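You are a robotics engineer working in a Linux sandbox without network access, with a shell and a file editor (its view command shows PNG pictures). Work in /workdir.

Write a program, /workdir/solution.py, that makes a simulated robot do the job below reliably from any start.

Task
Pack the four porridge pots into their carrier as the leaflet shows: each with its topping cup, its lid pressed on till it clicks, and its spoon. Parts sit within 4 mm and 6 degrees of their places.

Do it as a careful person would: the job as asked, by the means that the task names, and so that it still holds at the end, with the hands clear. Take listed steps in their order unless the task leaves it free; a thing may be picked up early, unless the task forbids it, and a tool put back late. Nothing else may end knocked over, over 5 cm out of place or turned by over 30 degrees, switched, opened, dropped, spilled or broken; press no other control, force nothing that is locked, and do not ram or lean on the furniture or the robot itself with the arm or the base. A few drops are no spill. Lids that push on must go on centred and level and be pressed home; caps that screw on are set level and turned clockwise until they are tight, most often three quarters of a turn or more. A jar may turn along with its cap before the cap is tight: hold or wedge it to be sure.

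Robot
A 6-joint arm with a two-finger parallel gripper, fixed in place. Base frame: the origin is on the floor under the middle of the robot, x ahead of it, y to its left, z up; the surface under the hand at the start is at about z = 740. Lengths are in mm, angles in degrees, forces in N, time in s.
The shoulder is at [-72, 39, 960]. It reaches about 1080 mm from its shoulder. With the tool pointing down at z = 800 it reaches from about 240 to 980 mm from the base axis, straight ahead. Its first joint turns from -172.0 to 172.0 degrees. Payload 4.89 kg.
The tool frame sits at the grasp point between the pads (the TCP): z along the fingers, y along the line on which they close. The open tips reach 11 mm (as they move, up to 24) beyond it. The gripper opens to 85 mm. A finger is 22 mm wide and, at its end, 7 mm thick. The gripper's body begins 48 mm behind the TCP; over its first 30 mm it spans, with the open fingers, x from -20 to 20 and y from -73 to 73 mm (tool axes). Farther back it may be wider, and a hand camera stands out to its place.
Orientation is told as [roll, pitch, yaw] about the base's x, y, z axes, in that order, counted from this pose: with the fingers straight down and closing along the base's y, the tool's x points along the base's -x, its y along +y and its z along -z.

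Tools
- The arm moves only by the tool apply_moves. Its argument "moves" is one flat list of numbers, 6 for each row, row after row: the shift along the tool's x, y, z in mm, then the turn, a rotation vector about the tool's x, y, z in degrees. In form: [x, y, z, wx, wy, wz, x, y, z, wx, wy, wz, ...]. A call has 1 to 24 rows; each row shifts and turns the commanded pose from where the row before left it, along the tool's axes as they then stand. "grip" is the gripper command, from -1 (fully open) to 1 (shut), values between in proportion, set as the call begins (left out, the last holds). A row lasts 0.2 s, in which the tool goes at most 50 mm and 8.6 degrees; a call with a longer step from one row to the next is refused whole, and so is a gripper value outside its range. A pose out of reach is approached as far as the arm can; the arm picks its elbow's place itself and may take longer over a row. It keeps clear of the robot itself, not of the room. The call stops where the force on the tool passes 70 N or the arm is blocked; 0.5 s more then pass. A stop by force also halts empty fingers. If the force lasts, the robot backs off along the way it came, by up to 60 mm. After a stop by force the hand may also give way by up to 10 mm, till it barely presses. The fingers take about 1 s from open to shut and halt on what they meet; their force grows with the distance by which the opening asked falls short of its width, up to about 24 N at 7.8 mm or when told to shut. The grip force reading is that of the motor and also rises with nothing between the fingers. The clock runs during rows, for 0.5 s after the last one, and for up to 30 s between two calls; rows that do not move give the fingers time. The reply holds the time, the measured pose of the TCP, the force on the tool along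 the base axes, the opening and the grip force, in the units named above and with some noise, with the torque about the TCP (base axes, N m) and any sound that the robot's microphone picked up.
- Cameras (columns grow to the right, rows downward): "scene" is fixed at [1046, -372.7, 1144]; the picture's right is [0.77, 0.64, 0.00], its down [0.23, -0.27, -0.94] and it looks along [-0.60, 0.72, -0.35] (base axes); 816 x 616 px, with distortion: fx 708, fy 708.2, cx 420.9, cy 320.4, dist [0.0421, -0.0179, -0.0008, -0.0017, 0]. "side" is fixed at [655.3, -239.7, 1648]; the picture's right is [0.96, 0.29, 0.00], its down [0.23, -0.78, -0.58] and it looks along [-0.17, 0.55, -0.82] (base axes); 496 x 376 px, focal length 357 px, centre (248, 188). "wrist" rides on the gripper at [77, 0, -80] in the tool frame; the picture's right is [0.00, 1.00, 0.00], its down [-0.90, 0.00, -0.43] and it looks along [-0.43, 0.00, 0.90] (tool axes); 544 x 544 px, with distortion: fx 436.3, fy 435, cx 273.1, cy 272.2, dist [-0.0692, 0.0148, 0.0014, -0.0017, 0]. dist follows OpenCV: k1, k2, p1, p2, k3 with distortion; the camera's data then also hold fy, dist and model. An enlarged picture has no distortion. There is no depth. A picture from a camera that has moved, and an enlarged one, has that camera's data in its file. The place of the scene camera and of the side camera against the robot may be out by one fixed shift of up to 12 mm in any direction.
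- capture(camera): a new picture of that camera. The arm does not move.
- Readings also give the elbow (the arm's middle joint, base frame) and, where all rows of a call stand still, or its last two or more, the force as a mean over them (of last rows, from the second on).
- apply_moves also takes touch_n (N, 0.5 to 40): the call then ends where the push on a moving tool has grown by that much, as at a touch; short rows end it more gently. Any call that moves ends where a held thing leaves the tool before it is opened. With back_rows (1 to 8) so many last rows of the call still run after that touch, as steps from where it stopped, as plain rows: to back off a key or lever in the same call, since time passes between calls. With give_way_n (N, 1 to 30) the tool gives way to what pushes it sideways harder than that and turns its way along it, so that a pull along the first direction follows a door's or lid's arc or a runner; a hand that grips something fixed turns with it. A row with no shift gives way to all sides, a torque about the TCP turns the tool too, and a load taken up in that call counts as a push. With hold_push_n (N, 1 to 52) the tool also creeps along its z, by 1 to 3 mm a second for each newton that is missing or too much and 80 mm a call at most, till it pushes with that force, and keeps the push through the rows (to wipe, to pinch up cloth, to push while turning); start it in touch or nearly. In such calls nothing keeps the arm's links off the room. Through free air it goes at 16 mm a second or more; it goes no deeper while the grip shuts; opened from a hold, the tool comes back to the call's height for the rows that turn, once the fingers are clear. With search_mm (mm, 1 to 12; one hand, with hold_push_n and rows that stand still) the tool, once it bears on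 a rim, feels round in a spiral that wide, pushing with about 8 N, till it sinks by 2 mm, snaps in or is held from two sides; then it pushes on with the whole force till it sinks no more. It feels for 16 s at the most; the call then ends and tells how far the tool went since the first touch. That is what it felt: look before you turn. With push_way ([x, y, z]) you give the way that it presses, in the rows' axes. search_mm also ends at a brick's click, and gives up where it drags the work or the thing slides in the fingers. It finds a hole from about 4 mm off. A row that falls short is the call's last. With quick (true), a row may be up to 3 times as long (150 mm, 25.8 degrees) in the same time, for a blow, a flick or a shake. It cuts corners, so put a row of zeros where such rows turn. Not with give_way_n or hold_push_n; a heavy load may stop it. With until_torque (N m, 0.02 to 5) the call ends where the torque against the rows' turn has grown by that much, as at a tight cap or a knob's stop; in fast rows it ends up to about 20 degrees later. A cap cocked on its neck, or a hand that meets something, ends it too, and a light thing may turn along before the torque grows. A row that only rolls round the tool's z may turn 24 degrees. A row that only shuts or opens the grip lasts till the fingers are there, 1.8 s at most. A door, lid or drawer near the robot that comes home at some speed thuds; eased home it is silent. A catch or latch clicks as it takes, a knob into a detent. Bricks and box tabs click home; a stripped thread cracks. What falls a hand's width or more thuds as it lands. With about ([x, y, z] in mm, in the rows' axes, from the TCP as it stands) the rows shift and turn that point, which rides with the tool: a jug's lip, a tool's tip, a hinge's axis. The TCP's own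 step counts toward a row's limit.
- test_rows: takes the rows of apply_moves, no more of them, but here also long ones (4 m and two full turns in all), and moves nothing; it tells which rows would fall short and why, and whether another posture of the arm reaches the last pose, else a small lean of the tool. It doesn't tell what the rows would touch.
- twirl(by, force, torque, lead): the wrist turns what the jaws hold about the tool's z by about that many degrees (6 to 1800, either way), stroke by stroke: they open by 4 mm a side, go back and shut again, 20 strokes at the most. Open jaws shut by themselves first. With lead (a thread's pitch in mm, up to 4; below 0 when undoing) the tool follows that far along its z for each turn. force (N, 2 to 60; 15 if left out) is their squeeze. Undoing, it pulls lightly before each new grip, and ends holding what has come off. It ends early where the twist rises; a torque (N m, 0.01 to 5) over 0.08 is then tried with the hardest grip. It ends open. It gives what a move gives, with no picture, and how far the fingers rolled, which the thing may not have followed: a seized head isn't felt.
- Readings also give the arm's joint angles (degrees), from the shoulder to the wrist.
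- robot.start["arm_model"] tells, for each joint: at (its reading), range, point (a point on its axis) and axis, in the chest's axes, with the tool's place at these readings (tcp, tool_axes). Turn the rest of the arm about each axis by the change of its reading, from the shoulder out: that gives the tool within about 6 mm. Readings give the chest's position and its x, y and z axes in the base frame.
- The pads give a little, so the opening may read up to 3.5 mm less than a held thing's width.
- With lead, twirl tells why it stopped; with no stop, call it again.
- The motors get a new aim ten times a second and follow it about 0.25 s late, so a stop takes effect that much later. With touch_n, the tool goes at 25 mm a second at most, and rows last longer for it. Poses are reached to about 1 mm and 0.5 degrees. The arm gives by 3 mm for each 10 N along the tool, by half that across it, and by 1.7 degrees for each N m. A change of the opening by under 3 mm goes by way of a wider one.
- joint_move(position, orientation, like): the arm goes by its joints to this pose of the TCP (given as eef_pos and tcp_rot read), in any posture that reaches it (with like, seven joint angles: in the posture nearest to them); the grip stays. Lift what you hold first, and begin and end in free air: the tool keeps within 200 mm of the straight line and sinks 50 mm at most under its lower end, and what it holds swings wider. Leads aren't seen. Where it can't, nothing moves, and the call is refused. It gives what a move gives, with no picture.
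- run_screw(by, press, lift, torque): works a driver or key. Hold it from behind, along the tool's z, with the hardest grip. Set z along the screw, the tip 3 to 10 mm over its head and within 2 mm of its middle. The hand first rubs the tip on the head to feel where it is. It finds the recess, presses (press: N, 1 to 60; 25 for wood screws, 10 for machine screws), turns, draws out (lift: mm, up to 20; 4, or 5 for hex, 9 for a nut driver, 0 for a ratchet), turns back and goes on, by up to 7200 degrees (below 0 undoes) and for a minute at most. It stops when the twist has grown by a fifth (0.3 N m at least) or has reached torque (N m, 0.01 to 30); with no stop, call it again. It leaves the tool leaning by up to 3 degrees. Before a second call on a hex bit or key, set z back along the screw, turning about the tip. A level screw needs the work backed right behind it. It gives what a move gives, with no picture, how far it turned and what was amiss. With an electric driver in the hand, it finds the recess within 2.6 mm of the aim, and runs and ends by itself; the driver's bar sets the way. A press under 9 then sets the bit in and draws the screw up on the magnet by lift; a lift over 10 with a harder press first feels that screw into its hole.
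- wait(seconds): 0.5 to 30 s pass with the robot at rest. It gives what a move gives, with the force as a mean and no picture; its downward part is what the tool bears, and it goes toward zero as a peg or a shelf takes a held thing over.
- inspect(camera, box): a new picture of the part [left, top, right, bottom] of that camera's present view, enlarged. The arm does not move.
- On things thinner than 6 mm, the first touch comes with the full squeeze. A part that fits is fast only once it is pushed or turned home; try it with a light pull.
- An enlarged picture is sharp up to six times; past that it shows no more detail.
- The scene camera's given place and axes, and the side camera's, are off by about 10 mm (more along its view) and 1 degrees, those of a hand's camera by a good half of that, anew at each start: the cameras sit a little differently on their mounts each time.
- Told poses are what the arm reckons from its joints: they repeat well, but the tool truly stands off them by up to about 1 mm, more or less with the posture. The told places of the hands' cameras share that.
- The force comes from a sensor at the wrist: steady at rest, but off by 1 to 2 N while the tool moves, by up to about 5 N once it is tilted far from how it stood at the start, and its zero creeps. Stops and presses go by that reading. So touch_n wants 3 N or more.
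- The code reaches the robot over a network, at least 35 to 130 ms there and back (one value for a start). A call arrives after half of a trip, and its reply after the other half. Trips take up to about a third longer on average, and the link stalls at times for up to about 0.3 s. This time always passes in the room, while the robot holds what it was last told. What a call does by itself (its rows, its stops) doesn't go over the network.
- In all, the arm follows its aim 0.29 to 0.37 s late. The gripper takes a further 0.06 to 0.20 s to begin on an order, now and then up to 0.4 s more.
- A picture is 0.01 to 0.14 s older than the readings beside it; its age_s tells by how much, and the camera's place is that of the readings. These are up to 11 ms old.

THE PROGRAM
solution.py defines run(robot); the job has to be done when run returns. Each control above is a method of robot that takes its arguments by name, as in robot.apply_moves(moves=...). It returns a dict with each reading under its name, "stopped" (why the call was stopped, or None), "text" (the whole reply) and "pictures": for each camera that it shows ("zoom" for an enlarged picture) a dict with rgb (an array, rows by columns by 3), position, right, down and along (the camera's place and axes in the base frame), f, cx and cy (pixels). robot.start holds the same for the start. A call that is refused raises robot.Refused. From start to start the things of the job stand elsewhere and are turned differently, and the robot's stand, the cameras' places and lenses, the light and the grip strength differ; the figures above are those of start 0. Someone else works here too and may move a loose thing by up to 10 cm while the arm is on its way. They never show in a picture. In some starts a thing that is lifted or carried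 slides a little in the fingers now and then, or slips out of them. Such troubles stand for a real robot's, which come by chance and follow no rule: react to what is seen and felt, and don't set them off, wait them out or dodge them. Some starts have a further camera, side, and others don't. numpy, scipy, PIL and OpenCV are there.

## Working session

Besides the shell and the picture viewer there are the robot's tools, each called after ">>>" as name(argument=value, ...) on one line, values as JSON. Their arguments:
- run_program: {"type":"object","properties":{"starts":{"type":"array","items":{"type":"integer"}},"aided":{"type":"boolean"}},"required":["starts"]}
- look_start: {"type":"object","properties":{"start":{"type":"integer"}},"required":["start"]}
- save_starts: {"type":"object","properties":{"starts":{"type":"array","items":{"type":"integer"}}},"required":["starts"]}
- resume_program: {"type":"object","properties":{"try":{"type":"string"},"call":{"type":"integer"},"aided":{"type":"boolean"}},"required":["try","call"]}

Start 0 reads:
time_s: 0.0
eef_pos: [94.1, 588.5, 1063.6]
tcp_rot: [0.0, 0.0, 0.0]
ft_force: [0.0, 0.0, 0.0]
torque: [0.0, 0.0, 0.0]
width: 85.0
gripper_force: 0.0
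joint angles: [73.5, 12.0, 0.0, 88.3, 100.3, 90.0, 73.6]
elbow: [78.0, 86.0, 1376.0]
chest position: [0.3, -0.1, 959.9]
chest axes: [[1.0, 0.0, 0.0], [0.0, 1.0, 0.0], [0.0, 0.0, 1.0]]
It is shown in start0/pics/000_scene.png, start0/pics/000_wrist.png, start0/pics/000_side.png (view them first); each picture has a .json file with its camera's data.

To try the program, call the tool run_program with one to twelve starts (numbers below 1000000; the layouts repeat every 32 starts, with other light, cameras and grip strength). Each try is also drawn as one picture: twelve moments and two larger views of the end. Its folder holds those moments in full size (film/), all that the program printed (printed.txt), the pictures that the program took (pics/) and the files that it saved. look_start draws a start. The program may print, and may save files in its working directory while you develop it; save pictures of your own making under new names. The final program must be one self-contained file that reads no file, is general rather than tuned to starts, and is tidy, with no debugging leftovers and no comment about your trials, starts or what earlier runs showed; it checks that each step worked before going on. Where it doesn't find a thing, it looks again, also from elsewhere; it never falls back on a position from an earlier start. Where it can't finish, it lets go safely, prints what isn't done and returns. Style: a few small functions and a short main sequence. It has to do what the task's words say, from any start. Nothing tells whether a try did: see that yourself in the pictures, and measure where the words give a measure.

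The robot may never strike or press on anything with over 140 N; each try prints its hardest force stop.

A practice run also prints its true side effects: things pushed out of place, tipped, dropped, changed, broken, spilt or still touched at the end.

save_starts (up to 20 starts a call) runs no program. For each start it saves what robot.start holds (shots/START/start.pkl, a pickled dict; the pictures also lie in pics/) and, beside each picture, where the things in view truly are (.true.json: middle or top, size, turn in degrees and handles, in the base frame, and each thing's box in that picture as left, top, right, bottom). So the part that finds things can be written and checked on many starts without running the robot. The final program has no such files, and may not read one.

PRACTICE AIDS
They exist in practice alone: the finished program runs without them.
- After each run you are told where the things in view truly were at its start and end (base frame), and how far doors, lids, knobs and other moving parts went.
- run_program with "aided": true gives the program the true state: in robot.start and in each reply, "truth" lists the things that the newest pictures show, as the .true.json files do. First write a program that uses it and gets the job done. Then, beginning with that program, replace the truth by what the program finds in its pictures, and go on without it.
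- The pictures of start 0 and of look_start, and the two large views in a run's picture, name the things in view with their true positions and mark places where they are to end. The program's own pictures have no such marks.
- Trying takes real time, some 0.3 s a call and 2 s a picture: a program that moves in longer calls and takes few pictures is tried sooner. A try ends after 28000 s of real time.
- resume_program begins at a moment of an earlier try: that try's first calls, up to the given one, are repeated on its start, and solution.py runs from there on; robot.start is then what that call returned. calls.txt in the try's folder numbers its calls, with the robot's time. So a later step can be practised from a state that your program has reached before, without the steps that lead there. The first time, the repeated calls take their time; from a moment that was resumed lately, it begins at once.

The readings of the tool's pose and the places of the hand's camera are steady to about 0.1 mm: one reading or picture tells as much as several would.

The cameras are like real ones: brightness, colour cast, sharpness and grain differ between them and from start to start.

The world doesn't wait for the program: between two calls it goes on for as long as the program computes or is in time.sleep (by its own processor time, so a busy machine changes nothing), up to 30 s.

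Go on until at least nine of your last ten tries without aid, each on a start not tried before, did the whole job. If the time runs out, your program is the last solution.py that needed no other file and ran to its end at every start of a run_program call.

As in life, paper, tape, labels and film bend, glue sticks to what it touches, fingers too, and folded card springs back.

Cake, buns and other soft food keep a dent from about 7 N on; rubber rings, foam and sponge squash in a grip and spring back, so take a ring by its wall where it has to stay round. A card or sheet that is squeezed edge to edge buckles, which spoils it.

```bash
cd /workdir; ls -laR . | head -50; for f in start0/pics/*.json; do echo $f; cat $f; echo; done; nproc; free -g; python3 -c "import sys, numpy, scipy, cv2, PIL; print(sys.version, numpy.__version__, scipy.__version__, cv2.__version__, PIL.__version__)"
```

```text
.:
total 16
drwxr-xr-x  4 agent agent 4096 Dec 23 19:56 .
drwxr-xr-x 22 root  root  4096 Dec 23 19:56 ..
drwxr-xr-x  2 agent agent 4096 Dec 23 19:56 pics
drwxr-xr-x  3 agent agent 4096 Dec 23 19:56 start0

./pics:
total 8
drwxr-xr-x 2 agent agent 4096 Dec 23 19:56 .
drwxr-xr-x 4 agent agent 4096 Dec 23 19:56 ..

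./start0:
total 12
drwxr-xr-x 3 agent agent 4096 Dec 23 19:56 .
drwxr-xr-x 4 agent agent 4096 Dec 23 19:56 ..
drwxr-xr-x 2 agent agent 4096 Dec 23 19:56 pics

./start0/pics:
total 1276
drwxr-xr-x 2 agent agent   4096 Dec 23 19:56 .
drwxr-xr-x 3 agent agent   4096 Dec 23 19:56 ..
-rw-r--r-- 1 agent agent    276 Jan  1  1970 000_scene.json
-rw-r--r-- 1 agent agent 575534 Jan  1  1970 000_scene.png
-rw-r--r-- 1 agent agent    194 Jan  1  1970 000_side.json
-rw-r--r-- 1 agent agent 296627 Jan  1  1970 000_side.png
-rw-r--r-- 1 agent agent    272 Jan  1  1970 000_wrist.json
-rw-r--r-- 1 agent agent 405877 Jan  1  1970 000_wrist.png
start0/pics/000_scene.json
{"position": [1046.0, -372.7, 1144.0], "right": [0.7681, 0.6403, 0.0], "down": [0.2259, -0.271, -0.9357], "along": [-0.5991, 0.7188, -0.3528], "f": 708.0, "cx": 420.9, "cy": 320.4, "fy": 708.2, "dist": [0.0421, -0.0179, -0.0008, -0.0017, 0], "model": "radial", "age_s": 0.019}
start0/pics/000_side.json
{"position": [655.3, -239.7, 1648.0], "right": [0.9578, 0.2873, 0.0], "down": [0.235, -0.7835, -0.5753], "along": [-0.1653, 0.551, -0.8179], "f": 356.9, "cx": 248.0, "cy": 188.0, "age_s": 0.038}
start0/pics/000_wrist.json
{"position": [16.7, 587.8, 1143.5], "right": [-0.0007, 1.0, -0.0001], "down": [0.9024, 0.0007, 0.4307], "along": [0.4307, 0.0002, -0.9024], "f": 436.3, "cx": 273.1, "cy": 272.2, "fy": 435.0, "dist": [-0.0692, 0.0148, 0.0014, -0.0017, 0], "model": "radial", "age_s": 0.034}
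2
               total        used        free      shared  buff/cache   available
Mem:               3           0           3           0           0           3
Swap:              0           0           0
3.13.15 (main, Aug  5 2026, 12:25:43) [GCC 15.3.0] 2.3.5 1.16.1 4.12.0 12.3.0
```

View /workdir/start0/pics/000_scene.png

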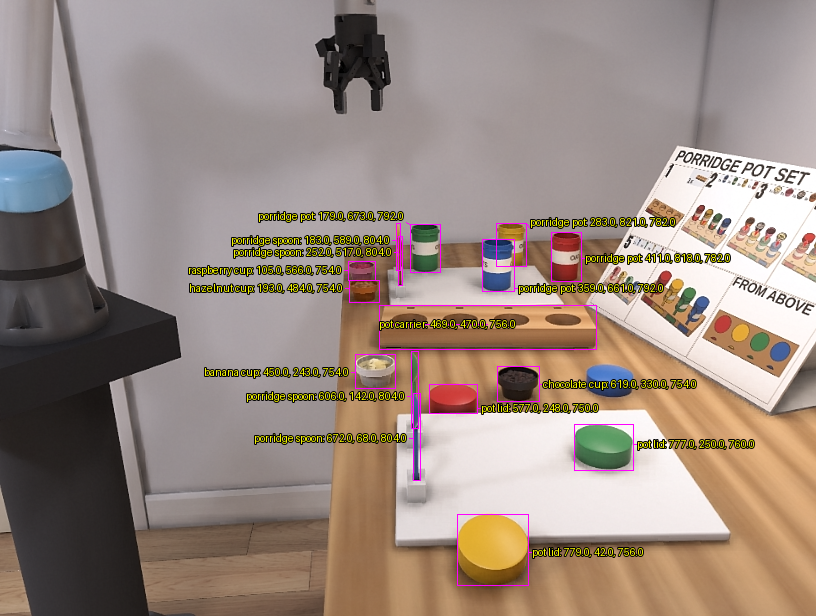

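View /workdir/start0/pics/000_wrist.png

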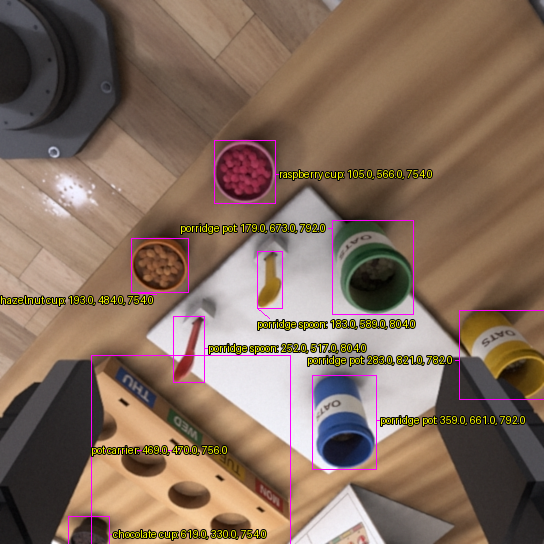

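View /workdir/start0/pics/000_side.png

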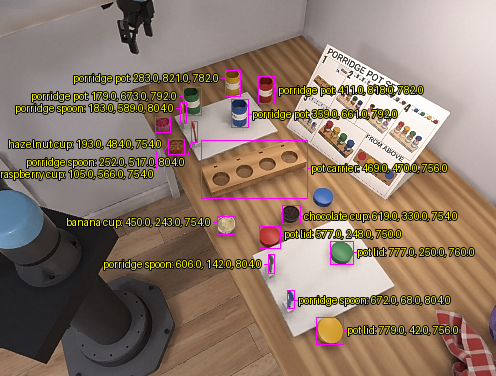

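>>> save_starts(starts=[0,1,2,3,4,5,6,7,8,9,10,11,12,13,14,15])

```text
shots/0: start.pkl, pics/000_scene.true.json, pics/000_wrist.true.json, pics/000_side.true.json
shots/1: start.pkl, pics/000_scene.true.json, pics/000_wrist.true.json, pics/000_side.true.json
shots/2: start.pkl, pics/000_scene.true.json, pics/000_wrist.true.json, pics/000_side.true.json
shots/3: start.pkl, pics/000_scene.true.json, pics/000_wrist.true.json, pics/000_side.true.json
shots/4: start.pkl, pics/000_scene.true.json, pics/000_wrist.true.json, pics/000_side.true.json
shots/5: start.pkl, pics/000_scene.true.json, pics/000_wrist.true.json, pics/000_side.true.json
shots/6: start.pkl, pics/000_scene.true.json, pics/000_wrist.true.json, pics/000_side.true.json
shots/7: start.pkl, pics/000_scene.true.json, pics/000_wrist.true.json, pics/000_side.true.json
shots/8: start.pkl, pics/000_scene.true.json, pics/000_wrist.true.json, pics/000_side.true.json
shots/9: start.pkl, pics/000_scene.true.json, pics/000_wrist.true.json, pics/000_side.true.json
shots/10: start.pkl, pics/000_scene.true.json, pics/000_wrist.true.json, pics/000_side.true.json
shots/11: start.pkl, pics/000_scene.true.json, pics/000_wrist.true.json, pics/000_side.true.json
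shots/12: start.pkl, pics/000_scene.true.json, pics/000_wrist.true.json, pics/000_side.true.json
shots/13: start.pkl, pics/000_scene.true.json, pics/000_wrist.true.json, pics/000_side.true.json
shots/14: start.pkl, pics/000_scene.true.json, pics/000_wrist.true.json, pics/000_side.true.json
shots/15: start.pkl, pics/000_scene.true.json, pics/000_wrist.true.json, pics/000_side.true.json
```

>>> look_start(start=1)

```text
time_s: 0.0
eef_pos: [555.2, 74.1, 1065.4]
tcp_rot: [-0.1, 0.1, 0.0]
ft_force: [0.0, 0.0, 0.0]
torque: [0.0, 0.0, 0.0]
width: 85.1
gripper_force: 0.1
joint angles: [-6.9, -0.2, 0.0, 101.6, 101.4, 90.1, -6.9]
elbow: [59.0, 7.0, 1384.9]
chest position: [0.1, 0.0, 959.9]
chest axes: [[1.0, 0.0002, 0.0], [-0.0002, 1.0, 0.0], [0.0, 0.0, 1.0]]
pictures: runs/002_start1/pics/000_scene.png, runs/002_start1/pics/000_wrist.png, runs/002_start1/pics/000_side.png
```

```bash
cd /workdir; ls -R shots/0 runs; cat shots/0/pics/000_scene.true.json; echo; cat shots/0/pics/000_wrist.true.json; python3 -c "
import pickle
s=pickle.load(open('shots/0/start.pkl','rb'))
for k,v in s.items():
    if k=='pictures':
        for c,p in v.items(): print(c,{a:(b if a!='rgb' else b.shape) for a,b in p.items()})
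    else: print(k,repr(v))
"
```

```text
runs:
002_start1

runs/002_start1:
pics

runs/002_start1/pics:
000_scene.json
000_scene.png
000_side.json
000_side.png
000_wrist.json
000_wrist.png

shots/0:
pics
start.pkl

shots/0/pics:
000_scene.json
000_scene.png
000_scene.true.json
000_side.json
000_side.png
000_side.true.json
000_wrist.json
000_wrist.png
000_wrist.true.json
{"time_s": 0.0, "things": [{"name": "pot carrier", "centre": [469.0, 470.0, 756.0], "size": [320.0, 104.0, 33.0], "yaw": -141.0, "tilt": 0, "foot_top_z": [740.0, 773.0], "box": [379, 305, 596, 349]}, {"name": "porridge pot", "centre": [411.0, 818.0, 782.0], "size": [58.0, 58.0, 85.0], "yaw": -1.0, "tilt": 0, "foot_top_z": [740.0, 825.0], "box": [551, 232, 581, 281]}, {"name": "hazelnut cup", "centre": [193.0, 484.0, 754.0], "size": [52.0, 52.0, 28.0], "yaw": -139.0, "tilt": 0, "foot_top_z": [740.0, 768.0], "box": [349, 280, 379, 302]}, {"name": "porridge spoon", "centre": [252.0, 517.0, 804.0], "size": [25.0, 6.0, 109.0], "yaw": -46.0, "tilt": 0, "foot_top_z": [750.0, 859.0], "box": [398, 236, 402, 285]}, {"name": "porridge pot", "centre": [283.0, 821.0, 782.0], "size": [58.0, 58.0, 85.0], "yaw": -155.0, "tilt": 0, "foot_top_z": [740.0, 825.0], "box": [496, 223, 526, 266]}, {"name": "chocolate cup", "centre": [619.0, 330.0, 754.0], "size": [52.0, 52.0, 28.0], "yaw": -138.0, "tilt": 0, "foot_top_z": [740.0, 768.0], "box": [497, 366, 539, 401]}, {"name": "porridge spoon", "centre": [183.0, 589.0, 804.0], "size": [25.0, 6.0, 109.0], "yaw": -46.0, "tilt": 0, "foot_top_z": [750.0, 859.0], "box": [396, 223, 400, 270]}, {"name": "porridge pot", "centre": [179.0, 673.0, 792.0], "size": [58.0, 58.0, 85.0], "yaw": -141.0, "tilt": 0, "foot_top_z": [750.0, 835.0], "box": [410, 224, 440, 272]}, {"name": "raspberry cup",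 "centre": [105.0, 566.0, 754.0], "size": [52.0, 52.0, 28.0], "yaw": -164.0, "tilt": 0, "foot_top_z": [740.0, 768.0], "box": [348, 261, 375, 280]}, {"name": "porridge spoon", "centre": [606.0, 142.0, 804.0], "size": [25.0, 6.0, 109.0], "yaw": -48.0, "tilt": 0, "foot_top_z": [750.0, 859.0], "box": [411, 351, 418, 428]}, {"name": "porridge pot", "centre": [359.0, 661.0, 792.0], "size": [58.0, 58.0, 85.0], "yaw": -136.0, "tilt": 0, "foot_top_z": [750.0, 835.0], "box": [482, 239, 514, 291]}, {"name": "banana cup", "centre": [450.0, 243.0, 754.0], "size": [52.0, 52.0, 28.0], "yaw": -139.0, "tilt": 0, "foot_top_z": [740.0, 768.0], "box": [355, 354, 395, 388]}, {"name": "porridge spoon", "centre": [672.0, 68.0, 804.0], "size": [25.0, 6.0, 109.0], "yaw": -48.0, "tilt": 0, "foot_top_z": [750.0, 859.0], "box": [413, 393, 420, 480]}, {"name": "pot lid", "centre": [577.0, 248.0, 750.0], "size": [59.0, 59.0, 20.0], "yaw": 70.0, "tilt": 0, "foot_top_z": [740.0, 760.0], "box": [429, 384, 477, 413]}, {"name": "pot lid", "centre": [779.0, 42.0, 756.0], "size": [59.0, 59.0, 20.0], "yaw": -120.0, "tilt": 12, "foot_top_z": [738.0, 773.0], "box": [457, 514, 528, 585]}, {"name": "pot lid", "centre": [777.0, 250.0, 760.0], "size": [59.0, 59.0, 20.0], "yaw": 55.0, "tilt": 0, "foot_top_z": [750.0, 770.0], "box": [574, 424, 633, 470]}]}
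{"time_s": 0.0, "things": [{"name": "pot carrier", "centre": [469.0, 470.0, 756.0], "size": [320.0, 104.0, 33.0], "yaw": -141.0, "tilt": 0, "foot_top_z": [740.0, 773.0], "box": [91, 355, 290, 551]}, {"name": "porridge pot", "centre": [411.0, 818.0, 782.0], "size": [58.0, 58.0, 85.0], "yaw": -1.0, "tilt": 0, "foot_top_z": [740.0, 825.0]}, {"name": "hazelnut cup", "centre": [193.0, 484.0, 754.0], "size": [52.0, 52.0, 28.0], "yaw": -139.0, "tilt": 0, "foot_top_z": [740.0, 768.0], "box": [131, 238, 188, 292]}, {"name": "porridge spoon", "centre": [252.0, 517.0, 804.0], "size": [25.0, 6.0, 109.0], "yaw": -46.0, "tilt": 0, "foot_top_z": [750.0, 859.0], "box": [173, 316, 204, 382]}, {"name": "porridge pot", "centre": [283.0, 821.0, 782.0], "size": [58.0, 58.0, 85.0], "yaw": -155.0, "tilt": 0, "foot_top_z": [740.0, 825.0], "box": [459, 310, 549, 399]}, {"name": "chocolate cup", "centre": [619.0, 330.0, 754.0], "size": [52.0, 52.0, 28.0], "yaw": -138.0, "tilt": 0, "foot_top_z": [740.0, 768.0], "box": [68, 516, 109, 551]}, {"name": "porridge spoon", "centre": [183.0, 589.0, 804.0], "size": [25.0, 6.0, 109.0], "yaw": -46.0, "tilt": 0, "foot_top_z": [750.0, 859.0], "box": [257, 251, 282, 308]}, {"name": "porridge pot", "centre": [179.0, 673.0, 792.0], "size": [58.0, 58.0, 85.0], "yaw": -141.0, "tilt": 0, "foot_top_z": [750.0, 835.0], "box": [332, 220, 413, 314]}, {"name": "raspberry cup", "centre": [105.0, 566.0, 754.0], "size": [52.0, 52.0, 28.0], "yaw": -164.0, "tilt": 0, "foot_top_z": [740.0, 768.0], "box": [214, 140, 275, 203]}, {"name": "porridge spoon", "centre": [606.0, 142.0, 804.0], "size": [25.0, 6.0, 109.0], "yaw": -48.0, "tilt": 0, "foot_top_z": [750.0, 859.0]}, {"name": "porridge pot", "centre": [359.0, 661.0, 792.0], "size": [58.0, 58.0, 85.0], "yaw": -136.0, "tilt": 0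, "foot_top_z": [750.0, 835.0], "box": [312, 375, 376, 469]}, {"name": "banana cup", "centre": [450.0, 243.0, 754.0], "size": [52.0, 52.0, 28.0], "yaw": -139.0, "tilt": 0, "foot_top_z": [740.0, 768.0]}, {"name": "porridge spoon", "centre": [672.0, 68.0, 804.0], "size": [25.0, 6.0, 109.0], "yaw": -48.0, "tilt": 0, "foot_top_z": [750.0, 859.0]}, {"name": "pot lid", "centre": [577.0, 248.0, 750.0], "size": [59.0, 59.0, 20.0], "yaw": 70.0, "tilt": 0, "foot_top_z": [740.0, 760.0]}, {"name": "pot lid", "centre": [779.0, 42.0, 756.0], "size": [59.0, 59.0, 20.0], "yaw": -120.0, "tilt": 12, "foot_top_z": [738.0, 773.0]}, {"name": "pot lid", "centre": [777.0, 250.0, 760.0], "size": [59.0, 59.0, 20.0], "yaw": 55.0, "tilt": 0, "foot_top_z": [750.0, 770.0]}]}stopped None
text 'time_s: 0.0\neef_pos: [94.1, 588.5, 1063.6]\ntcp_rot: [0.0, 0.0, 0.0]\nft_force: [0.0, 0.0, 0.0]\ntorque: [0.0, 0.0, 0.0]\nwidth: 85.0\ngripper_force: 0.0\njoint angles: [73.5, 12.0, 0.0, 88.3, 100.3, 90.0, 73.6]\nelbow: [78.0, 86.0, 1376.0]\nchest position: [0.3, -0.1, 959.9]\nchest axes: [[1.0, 0.0, 0.0], [0.0, 1.0, 0.0], [0.0, 0.0, 1.0]]'
time_s 0.0
eef_pos [94.1, 588.5, 1063.6]
tcp_rot [0.0, 0.0, 0.0]
ft_force [0.0, 0.0, 0.0]
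torque [0.0, 0.0, 0.0]
width 85.0
gripper_force 0.0
joint angles [73.5, 12.0, 0.0, 88.3, 100.3, 90.0, 73.6]
elbow [78.0, 86.0, 1376.0]
chest position [0.3, -0.1, 959.9]
chest axes [[1.0, 0.0, 0.0], [0.0, 1.0, 0.0], [0.0, 0.0, 1.0]]
scene {'position': array([1046. , -372.7, 1144. ]), 'right': array([0.7681, 0.6403, 0.    ]), 'down': array([ 0.2259, -0.271 , -0.9357]), 'along': array([-0.5991,  0.7188, -0.3528]), 'f': 708.0, 'cx': 420.9, 'cy': 320.4, 'fy': 708.2, 'dist': array([ 0.0421, -0.0179, -0.0008, -0.0017,  0.    ]), 'model': 'radial', 'age_s': 0.019, 'rgb': (616, 816, 3)}
wrist {'position': array([  16.7,  587.8, 1143.5]), 'right': array([-7.e-04,  1.e+00, -1.e-04]), 'down': array([9.024e-01, 7.000e-04, 4.307e-01]), 'along': array([ 4.307e-01,  2.000e-04, -9.024e-01]), 'f': 436.3, 'cx': 273.1, 'cy': 272.2, 'fy': 435.0, 'dist': array([-0.0692,  0.0148,  0.0014, -0.0017,  0.    ]), 'model': 'radial', 'age_s': 0.034, 'rgb': (544, 544, 3)}
side {'position': array([ 655.3, -239.7, 1648. ]), 'right': array([0.9578, 0.2873, 0.    ]), 'down': array([ 0.235 , -0.7835, -0.5753]), 'along': array([-0.1653,  0.551 , -0.8179]), 'f': 356.9, 'cx': 248.0, 'cy': 188.0, 'age_s': 0.038, 'rgb': (376, 496, 3)}
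arm_model {'at': [73.52, 11.97, 0.0, 88.35, 100.35, 89.98, 73.56], 'range': [[-170.0, 170.0], [-95.0, 112.0], [0.0, 0.0], [2.0, 164.0], [-66.0, 273.0], [-170.0, 170.0], [-175.0, 175.0]], 'point': [[60.0, 0.0, 0.0], [-72.3, 39.1, 0.0], [-72.3, 39.1, 0.0], [78.3, 86.5, 415.8], [187.7, 456.3, 345.6], [65.9, 492.3, 345.6], [94.2, 588.3, 245.6]], 'axis': [[0.0, 0.0, 1.0], [-0.9589, 0.2836, 0.0], [0.0, 0.0, 0.0], [-0.9589, 0.2836, 0.0], [0.9589, -0.2836, 0.0], [-0.2836, -0.9589, -0.0006], [-0.0001, 0.0007, -1.0]], 'slides': [False, False, False, False, False, False, False], 'tcp': [94.2, 588.4, 103.6], 'tool_axes': [[-1.0, 0.0007, 0.0001], [0.0007, 1.0, 0.0007], [-0.0001, 0.0007, -1.0]]}
```

View /workdir/runs/002_start1/pics/000_scene.png

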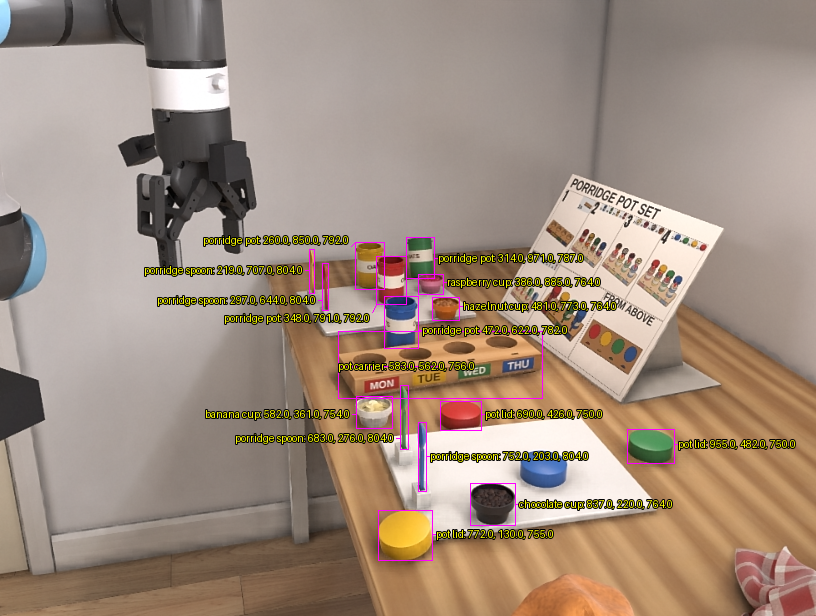

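>>> save_starts(starts=[16,17,18,19,20,21,22,23,24,25,26,27,28,29,30,31])

```text
shots/16: start.pkl, pics/000_scene.true.json, pics/000_wrist.true.json, pics/000_side.true.json
shots/17: start.pkl, pics/000_scene.true.json, pics/000_wrist.true.json, pics/000_side.true.json
shots/18: start.pkl, pics/000_scene.true.json, pics/000_wrist.true.json, pics/000_side.true.json
shots/19: start.pkl, pics/000_scene.true.json, pics/000_wrist.true.json, pics/000_side.true.json
shots/20: start.pkl, pics/000_scene.true.json, pics/000_wrist.true.json, pics/000_side.true.json
shots/21: start.pkl, pics/000_scene.true.json, pics/000_wrist.true.json, pics/000_side.true.json
shots/22: start.pkl, pics/000_scene.true.json, pics/000_wrist.true.json, pics/000_side.true.json
shots/23: start.pkl, pics/000_scene.true.json, pics/000_wrist.true.json, pics/000_side.true.json
shots/24: start.pkl, pics/000_scene.true.json, pics/000_wrist.true.json, pics/000_side.true.json
shots/25: start.pkl, pics/000_scene.true.json, pics/000_wrist.true.json, pics/000_side.true.json
shots/26: start.pkl, pics/000_scene.true.json, pics/000_wrist.true.json, pics/000_side.true.json
shots/27: start.pkl, pics/000_scene.true.json, pics/000_wrist.true.json, pics/000_side.true.json
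shots/28: start.pkl, pics/000_scene.true.json, pics/000_wrist.true.json, pics/000_side.true.json
shots/29: start.pkl, pics/000_scene.true.json, pics/000_wrist.true.json, pics/000_side.true.json
shots/30: start.pkl, pics/000_scene.true.json, pics/000_wrist.true.json, pics/000_side.true.json
shots/31: start.pkl, pics/000_scene.true.json, pics/000_wrist.true.json, pics/000_side.true.json
```

```bash
cd /workdir; mkdir -p dev view; cat > dev/mont.py <<'E'
import sys, cv2, numpy as np
def mont(ims, cols, w=None):
    if w: ims=[cv2.resize(i,(w,int(i.shape[0]*w/i.shape[1])),interpolation=cv2.INTER_AREA if w<i.shape[1] else cv2.INTER_CUBIC) for i in ims]
    H=max(i.shape[0] for i in ims); W=max(i.shape[1] for i in ims)
    rows=(len(ims)+cols-1)//cols
    o=np.zeros((rows*H,cols*W,3),np.uint8)
    for k,i in enumerate(ims):
        o[k//cols*H:k//cols*H+i.shape[0],k%cols*W:k%cols*W+i.shape[1]]=i
    return o
if __name__=='__main__':
    out,cols,w=sys.argv[1],int(sys.argv[2]),int(sys.argv[3])
    ims=[]
    for f in sys.argv[4:]:
        i=cv2.imread(f); cv2.putText(i,f[-34:],(4,16),0,0.5,(0,255,255),1); ims.append(i)
    cv2.imwrite(out,mont(ims,cols,w))
E
python3 dev/mont.py view/a.png 4 500 $(for i in $(seq 0 15); do echo shots/$i/pics/000_scene.png; done)
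```

```text
(no output)
```

View /workdir/view/a.png

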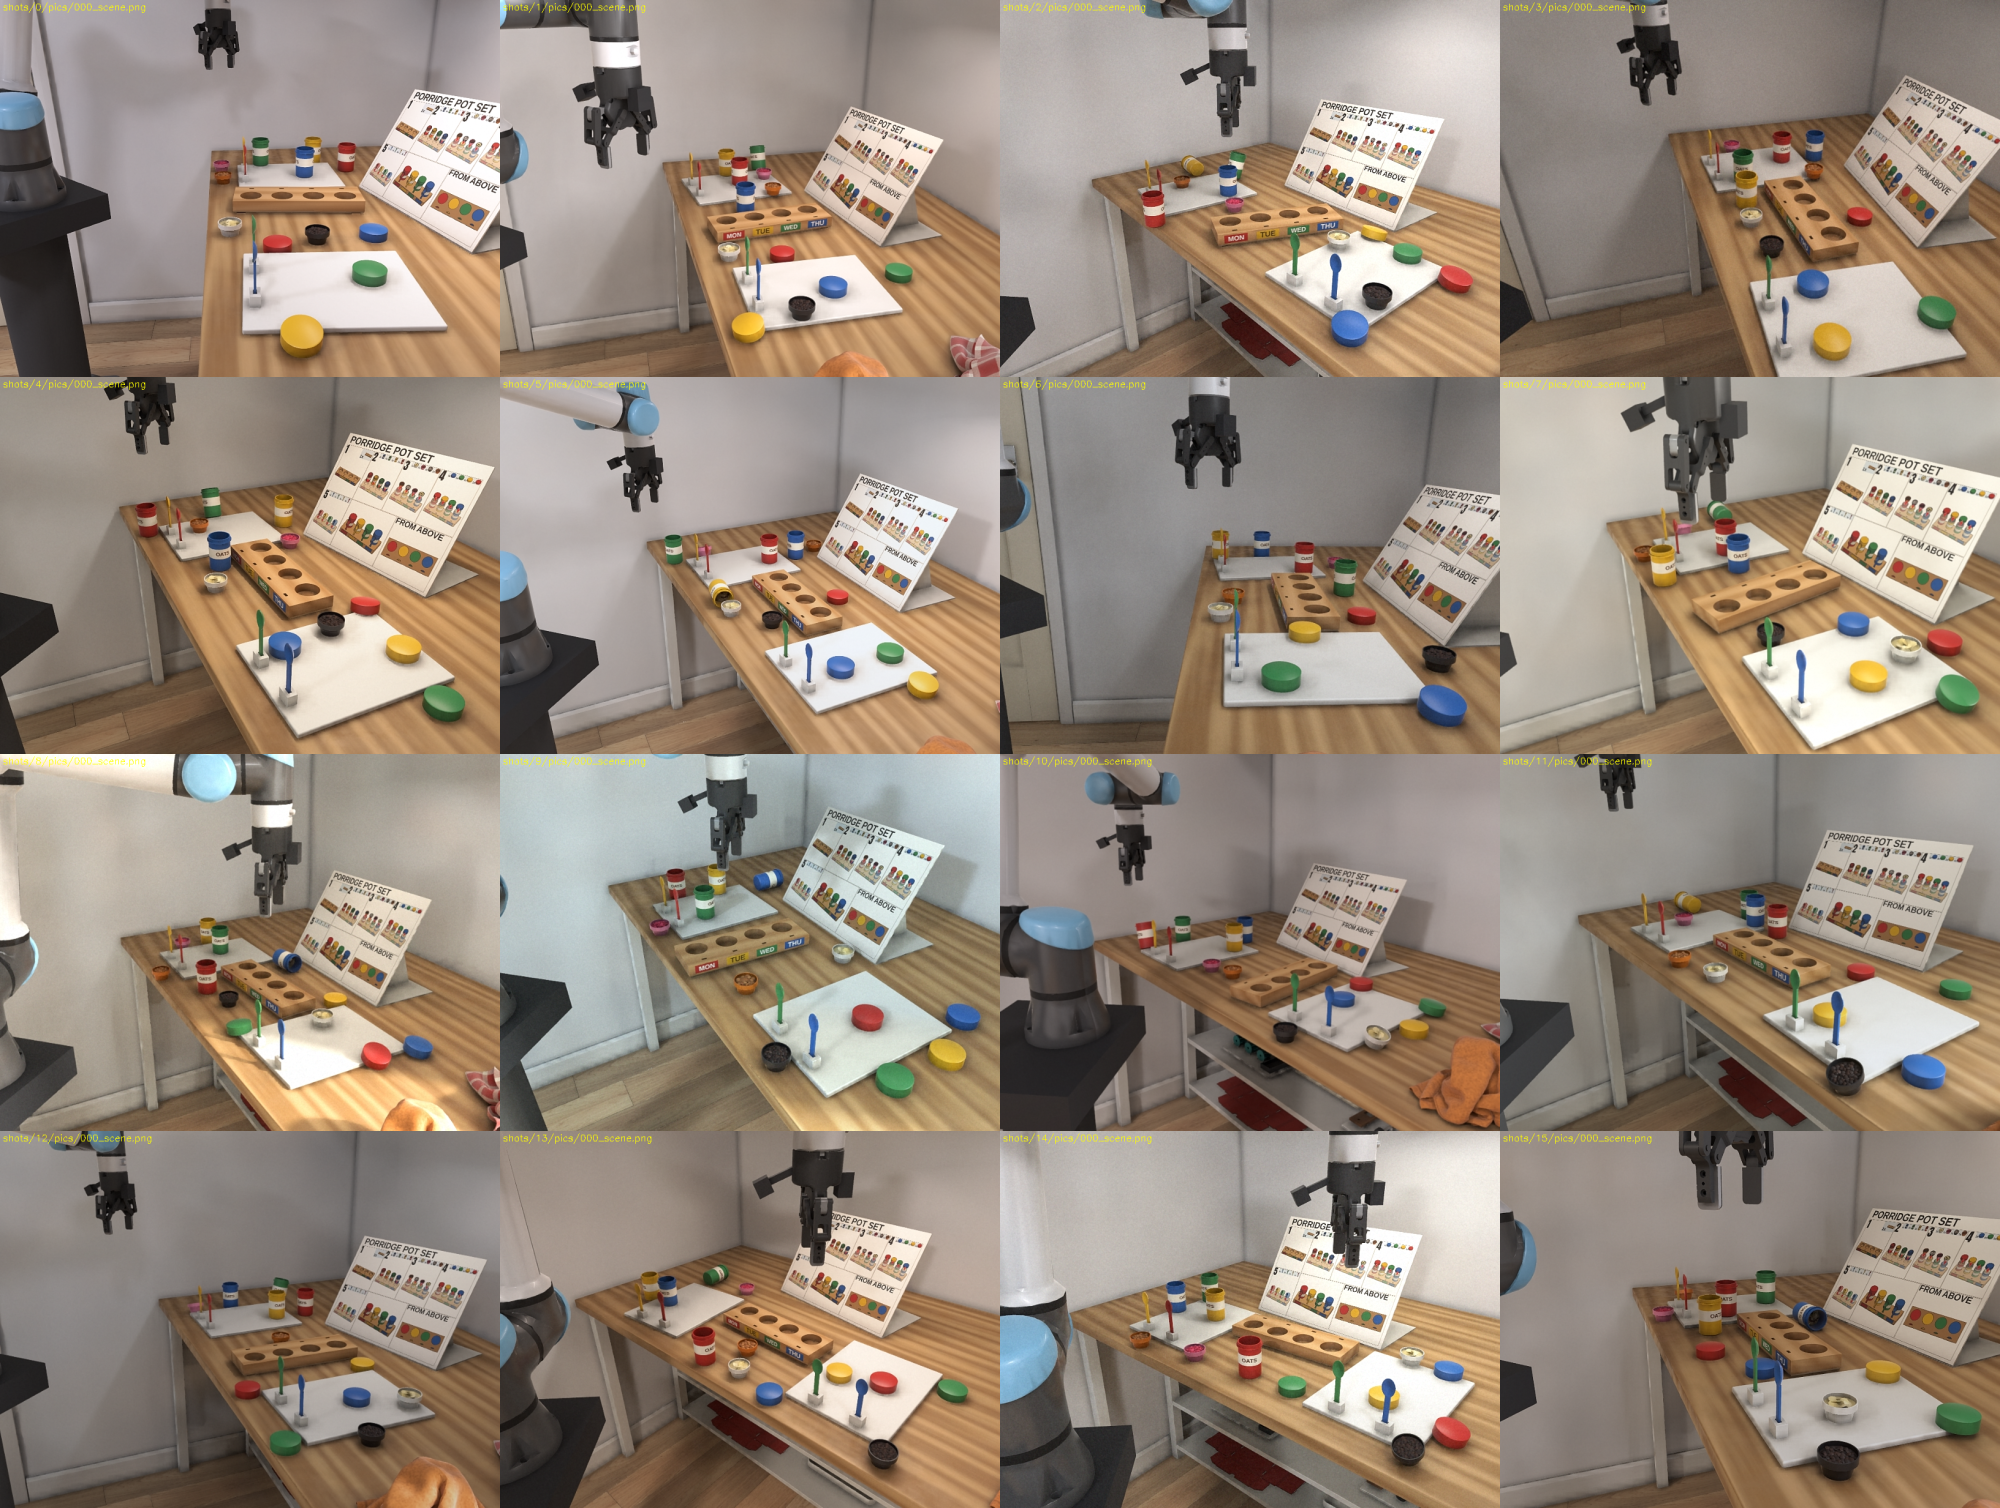

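```bash
cd /workdir; python3 dev/mont.py view/a.png 4 500 $(for i in $(seq 16 31); do echo shots/$i/pics/000_scene.png; done)
cat > dev/truth.py <<'E'
import json,glob,pickle
def truth(s):
    out=[]
    for f in glob.glob(f'/workdir/shots/{s}/pics/*.true.json'):
        for t in json.load(open(f))['things']:
            if not any(o['name']==t['name'] and o['centre']==t['centre'] for o in out): out.append(t)
    return out
if __name__=='__main__':
  for s in range(32):
    T=truth(s); st=pickle.load(open(f'/workdir/shots/{s}/start.pkl','rb'))
    c=[t for t in T if t['name']=='pot carrier'][0]
    print(s,len(T),list(st['pictures']),'eef',st['eef_pos'],st['tcp_rot'],'car',c['centre'],c['yaw'],c['size'],'chest',st['chest position'])
    print('     ',[(t['name'],t['centre'],t['tilt']) for t in T if t['tilt']>1], set(t['name'] for t in T)-{'pot carrier','porridge pot','porridge spoon','pot lid','banana cup','raspberry cup','chocolate cup','hazelnut cup'})
E
python3 dev/truth.py
```

```text
0 16 ['scene', 'wrist', 'side'] eef [94.1, 588.5, 1063.6] [0.0, 0.0, 0.0] car [469.0, 470.0, 756.0] -141.0 [320.0, 104.0, 33.0] chest [0.3, -0.1, 959.9]
      [('pot lid', [779.0, 42.0, 756.0], 12)] set()
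1 16 ['scene', 'wrist', 'side'] eef [555.2, 74.1, 1065.4] [-0.1, 0.1, 0.0] car [583.0, 562.0, 756.0] 49.0 [320.0, 104.0, 33.0] chest [0.1, 0.0, 959.9]
      [('porridge pot', [314.0, 971.0, 787.0], 15), ('pot lid', [772.0, 130.0, 755.0], 11)] set()
2 16 ['scene', 'wrist', 'side'] eef [457.8, 436.8, 1026.2] [0.0, 0.0, 0.0] car [550.0, 538.0, 756.0] 22.0 [320.0, 104.0, 33.0] chest [-0.2, -0.2, 960.0]
      [('porridge pot', [224.0, 962.0, 767.0], 87), ('porridge pot', [386.0, 920.0, 787.0], 17), ('pot lid', [913.0, 324.0, 755.0], 10), ('pot lid', [786.0, 505.0, 759.0], 18)] set()
3 16 ['scene', 'wrist', 'side'] eef [113.1, 578.0, 1009.5] [-0.1, 0.0, 0.0] car [463.0, 644.0, 756.0] -45.0 [320.0, 104.0, 33.0] chest [-0.3, -0.0, 960.0]
      [] set()
4 16 ['scene', 'wrist', 'side'] eef [233.7, 422.6, 1043.9] [0.1, 0.0, 0.0] car [499.0, 467.0, 756.0] -45.0 [320.0, 104.0, 33.0] chest [-0.2, 0.0, 960.0]
      [('porridge pot', [184.0, 782.0, 787.0], 15), ('pot lid', [713.0, 401.0, 756.0], 13)] set()
5 16 ['scene', 'wrist', 'side'] eef [104.9, 476.2, 1008.9] [0.0, 0.0, -0.1] car [499.0, 538.0, 756.0] -45.0 [320.0, 104.0, 33.0] chest [0.1, -0.2, 959.9]
      [('porridge pot', [303.0, 491.0, 767.0], 88), ('raspberry cup', [118.0, 771.0, 759.0], 19), ('pot lid', [855.0, 266.0, 755.0], 10)] set()
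6 16 ['scene', 'wrist', 'side'] eef [379.8, 371.7, 1021.6] [0.0, 0.0, -0.1] car [463.0, 574.0, 756.0] -45.0 [320.0, 104.0, 33.0] chest [-0.2, 0.0, 960.0]
      [] set()
7 16 ['scene', 'wrist', 'side'] eef [546.4, 123.5, 1068.0] [-0.1, 0.0, 0.0] car [520.0, 475.0, 756.0] -125.0 [320.0, 104.0, 33.0] chest [-0.0, -0.1, 960.1]
      [('porridge pot', [225.0, 909.0, 767.0], 87), ('raspberry cup', [171.0, 770.0, 759.0], 20), ('pot lid', [891.0, 250.0, 757.0], 14)] set()
8 16 ['scene', 'wrist', 'side'] eef [530.6, 303.7, 1075.9] [0.0, 0.1, -0.1] car [422.0, 606.0, 756.0] -41.0 [320.0, 104.0, 33.0] chest [-0.1, 0.0, 959.9]
      [('porridge pot', [438.0, 782.0, 767.0], 87), ('pot lid', [747.0, 332.0, 759.0], 19), ('pot lid', [430.0, 374.0, 756.0], 12)] set()
9 16 ['scene', 'wrist', 'side'] eef [455.5, 334.3, 1015.2] [0.0, 0.0, 0.0] car [451.0, 423.0, 756.0] 41.0 [320.0, 104.0, 33.0] chest [0.0, 0.1, 960.0]
      [('porridge pot', [420.0, 829.0, 767.0], 87)] set()
10 16 ['scene', 'wrist', 'side'] eef [1.2, 557.9, 998.8] [0.0, 0.0, 0.0] car [448.0, 437.0, 756.0] -126.0 [320.0, 104.0, 33.0] chest [0.0, -0.0, 959.9]
      [('porridge pot', [-33.0, 726.0, 787.0], 15), ('banana cup', [648.0, 118.0, 759.0], 17), ('pot lid', [795.0, 304.0, 756.0], 12)] set()
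11 16 ['scene', 'wrist', 'side'] eef [85.6, 604.4, 1083.1] [0.0, 0.0, 0.0] car [454.0, 494.0, 756.0] -46.0 [320.0, 104.0, 33.0] chest [-0.1, 0.0, 959.9]
      [('porridge pot', [152.0, 892.0, 767.0], 88), ('chocolate cup', [616.0, 35.0, 759.0], 18)] set()
12 16 ['scene', 'wrist', 'side'] eef [127.1, 489.2, 1057.7] [0.0, 0.0, 0.0] car [650.0, 499.0, 756.0] -136.0 [320.0, 104.0, 33.0] chest [0.2, 0.1, 960.1]
      [('porridge pot', [431.0, 949.0, 787.0], 14), ('raspberry cup', [213.0, 739.0, 760.0], 21)] set()
13 16 ['scene', 'wrist', 'side'] eef [569.3, 120.3, 1095.5] [0.0, 0.0, 0.0] car [541.0, 442.0, 756.0] -48.0 [320.0, 104.0, 33.0] chest [-0.0, -0.0, 960.0]
      [('porridge pot', [360.0, 847.0, 767.0], 88)] set()
14 16 ['scene', 'wrist', 'side'] eef [535.7, 251.8, 1049.4] [0.0, 0.0, 0.0] car [488.0, 532.0, 756.0] 140.0 [320.0, 104.0, 33.0] chest [0.2, 0.0, 960.0]
      [('chocolate cup', [618.0, 77.0, 759.0], 19), ('pot lid', [714.0, 127.0, 755.0], 11)] set()
15 16 ['scene', 'wrist', 'side'] eef [554.9, 77.6, 1073.5] [0.0, 0.0, 0.0] car [428.0, 538.0, 756.0] -45.0 [320.0, 104.0, 33.0] chest [-0.0, 0.1, 960.0]
      [('hazelnut cup', [34.0, 759.0, 759.0], 18), ('porridge pot', [434.0, 690.0, 767.0], 87)] set()
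16 16 ['scene', 'wrist', 'side'] eef [236.3, 561.1, 1038.8] [0.1, 0.0, 0.0] car [569.0, 538.0, 756.0] -45.0 [320.0, 104.0, 33.0] chest [-0.1, -0.1, 960.2]
      [('raspberry cup', [308.0, 546.0, 760.0], 20), ('porridge pot', [461.0, 877.0, 767.0], 87)] set()
17 16 ['scene', 'wrist', 'side'] eef [133.2, 412.4, 1015.3] [0.0, 0.0, 0.1] car [572.0, 448.0, 756.0] -141.0 [320.0, 104.0, 33.0] chest [0.2, 0.2, 960.0]
      [] set()
18 16 ['scene', 'wrist', 'side'] eef [401.1, 212.8, 1013.6] [0.0, 0.0, 0.0] car [463.0, 573.0, 756.0] -45.0 [320.0, 104.0, 33.0] chest [0.1, -0.0, 959.9]
      [] set()
19 16 ['scene', 'wrist', 'side'] eef [522.0, 291.0, 1077.2] [0.0, -0.1, 0.0] car [503.0, 613.0, 756.0] -48.0 [320.0, 104.0, 33.0] chest [0.0, -0.1, 960.1]
      [('chocolate cup', [737.0, 207.0, 759.0], 18), ('pot lid', [511.0, 340.0, 755.0], 11), ('pot lid', [804.0, 257.0, 756.0], 11)] set()
20 16 ['scene', 'wrist', 'side'] eef [593.6, 27.9, 999.1] [0.0, 0.0, 0.0] car [534.0, 574.0, 756.0] -45.0 [320.0, 104.0, 33.0] chest [0.0, 0.2, 960.1]
      [('porridge pot', [392.0, 597.0, 767.0], 88), ('porridge pot', [317.0, 980.0, 787.0], 16), ('pot lid', [717.0, 133.0, 755.0], 10)] set()
21 16 ['scene', 'wrist', 'side'] eef [486.5, 419.8, 1026.9] [0.0, 0.0, 0.0] car [392.0, 574.0, 756.0] -45.0 [320.0, 104.0, 33.0] chest [-0.1, 0.1, 960.0]
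      [('porridge pot', [-56.0, 760.0, 787.0], 14)] set()
22 16 ['scene', 'wrist', 'side'] eef [-53.9, 460.8, 1077.4] [0.1, 0.2, 0.0] car [358.0, 543.0, 756.0] -42.0 [320.0, 104.0, 33.0] chest [-0.0, -0.0, 959.9]
      [('hazelnut cup', [-58.0, 738.0, 759.0], 18), ('banana cup', [373.0, 308.0, 761.0], 28)] set()
23 16 ['scene', 'wrist', 'side'] eef [560.9, -6.2, 1074.1] [0.0, 0.0, 0.0] car [583.0, 551.0, 756.0] -45.0 [320.0, 104.0, 33.0] chest [0.0, -0.0, 960.0]
      [('porridge pot', [134.0, 735.0, 787.0], 13), ('pot lid', [768.0, 108.0, 755.0], 10), ('pot lid', [923.0, 377.0, 757.0], 15)] set()
24 16 ['scene', 'wrist', 'side'] eef [3.1, 548.7, 1077.7] [0.0, 0.0, 0.0] car [341.0, 453.0, 756.0] 149.0 [320.0, 104.0, 33.0] chest [0.1, 0.0, 959.7]
      [('chocolate cup', [603.0, 472.0, 760.0], 20), ('raspberry cup', [24.0, 786.0, 759.0], 18), ('porridge pot', [347.0, 866.0, 767.0], 88), ('pot lid', [797.0, 321.0, 757.0], 14)] set()
25 16 ['scene', 'wrist', 'side'] eef [42.9, 599.2, 1078.2] [0.0, 0.0, 0.0] car [392.0, 503.0, 756.0] -45.0 [320.0, 104.0, 33.0] chest [0.0, 0.0, 959.9]
      [('porridge pot', [277.0, 884.0, 767.0], 88), ('porridge pot', [57.0, 805.0, 787.0], 14)] set()
26 16 ['scene', 'wrist', 'side'] eef [255.9, -357.5, 1015.2] [0.0, 0.0, 0.0] car [755.0, -286.0, 756.0] -134.0 [320.0, 104.0, 33.0] chest [-0.1, -0.2, 960.0]
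      [] set()
27 16 ['scene', 'wrist', 'side'] eef [623.4, 9.1, 1043.0] [0.0, 0.0, 0.0] car [500.0, 476.0, 756.0] -135.0 [320.0, 104.0, 33.0] chest [0.2, 0.2, 960.1]
      [('porridge pot', [251.0, 848.0, 787.0], 15), ('chocolate cup', [716.0, 49.0, 759.0], 18), ('pot lid', [895.0, 255.0, 757.0], 15)] set()
28 16 ['scene', 'wrist', 'side'] eef [137.0, 470.8, 1019.1] [0.0, 0.0, 0.0] car [463.0, 503.0, 756.0] -45.0 [320.0, 104.0, 33.0] chest [-0.1, -0.1, 960.2]
      [('raspberry cup', [220.0, 496.0, 760.0], 20)] set()
29 16 ['scene', 'wrist', 'side'] eef [202.0, 519.9, 1074.1] [0.0, 0.0, 0.0] car [534.0, 432.0, 756.0] -45.0 [320.0, 104.0, 33.0] chest [0.1, -0.1, 959.9]
      [('hazelnut cup', [161.0, 693.0, 759.0], 17)] set()
30 16 ['scene', 'wrist', 'side'] eef [219.6, 492.7, 1059.2] [0.0, 0.1, 0.1] car [604.0, 446.0, 756.0] 41.0 [320.0, 104.0, 33.0] chest [-0.2, 0.2, 959.9]
      [('porridge pot', [472.0, 904.0, 767.0], 88), ('porridge pot', [413.0, 532.0, 767.0], 88)] set()
31 16 ['scene', 'wrist', 'side'] eef [-16.2, 522.7, 1056.9] [0.0, 0.0, 0.0] car [375.0, 489.0, 756.0] -36.0 [320.0, 104.0, 33.0] chest [-0.0, -0.1, 960.1]
      [('porridge pot', [312.0, 865.0, 787.0], 16), ('porridge pot', [154.0, 891.0, 787.0], 16), ('pot lid', [666.0, 162.0, 757.0], 14)] set()
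```

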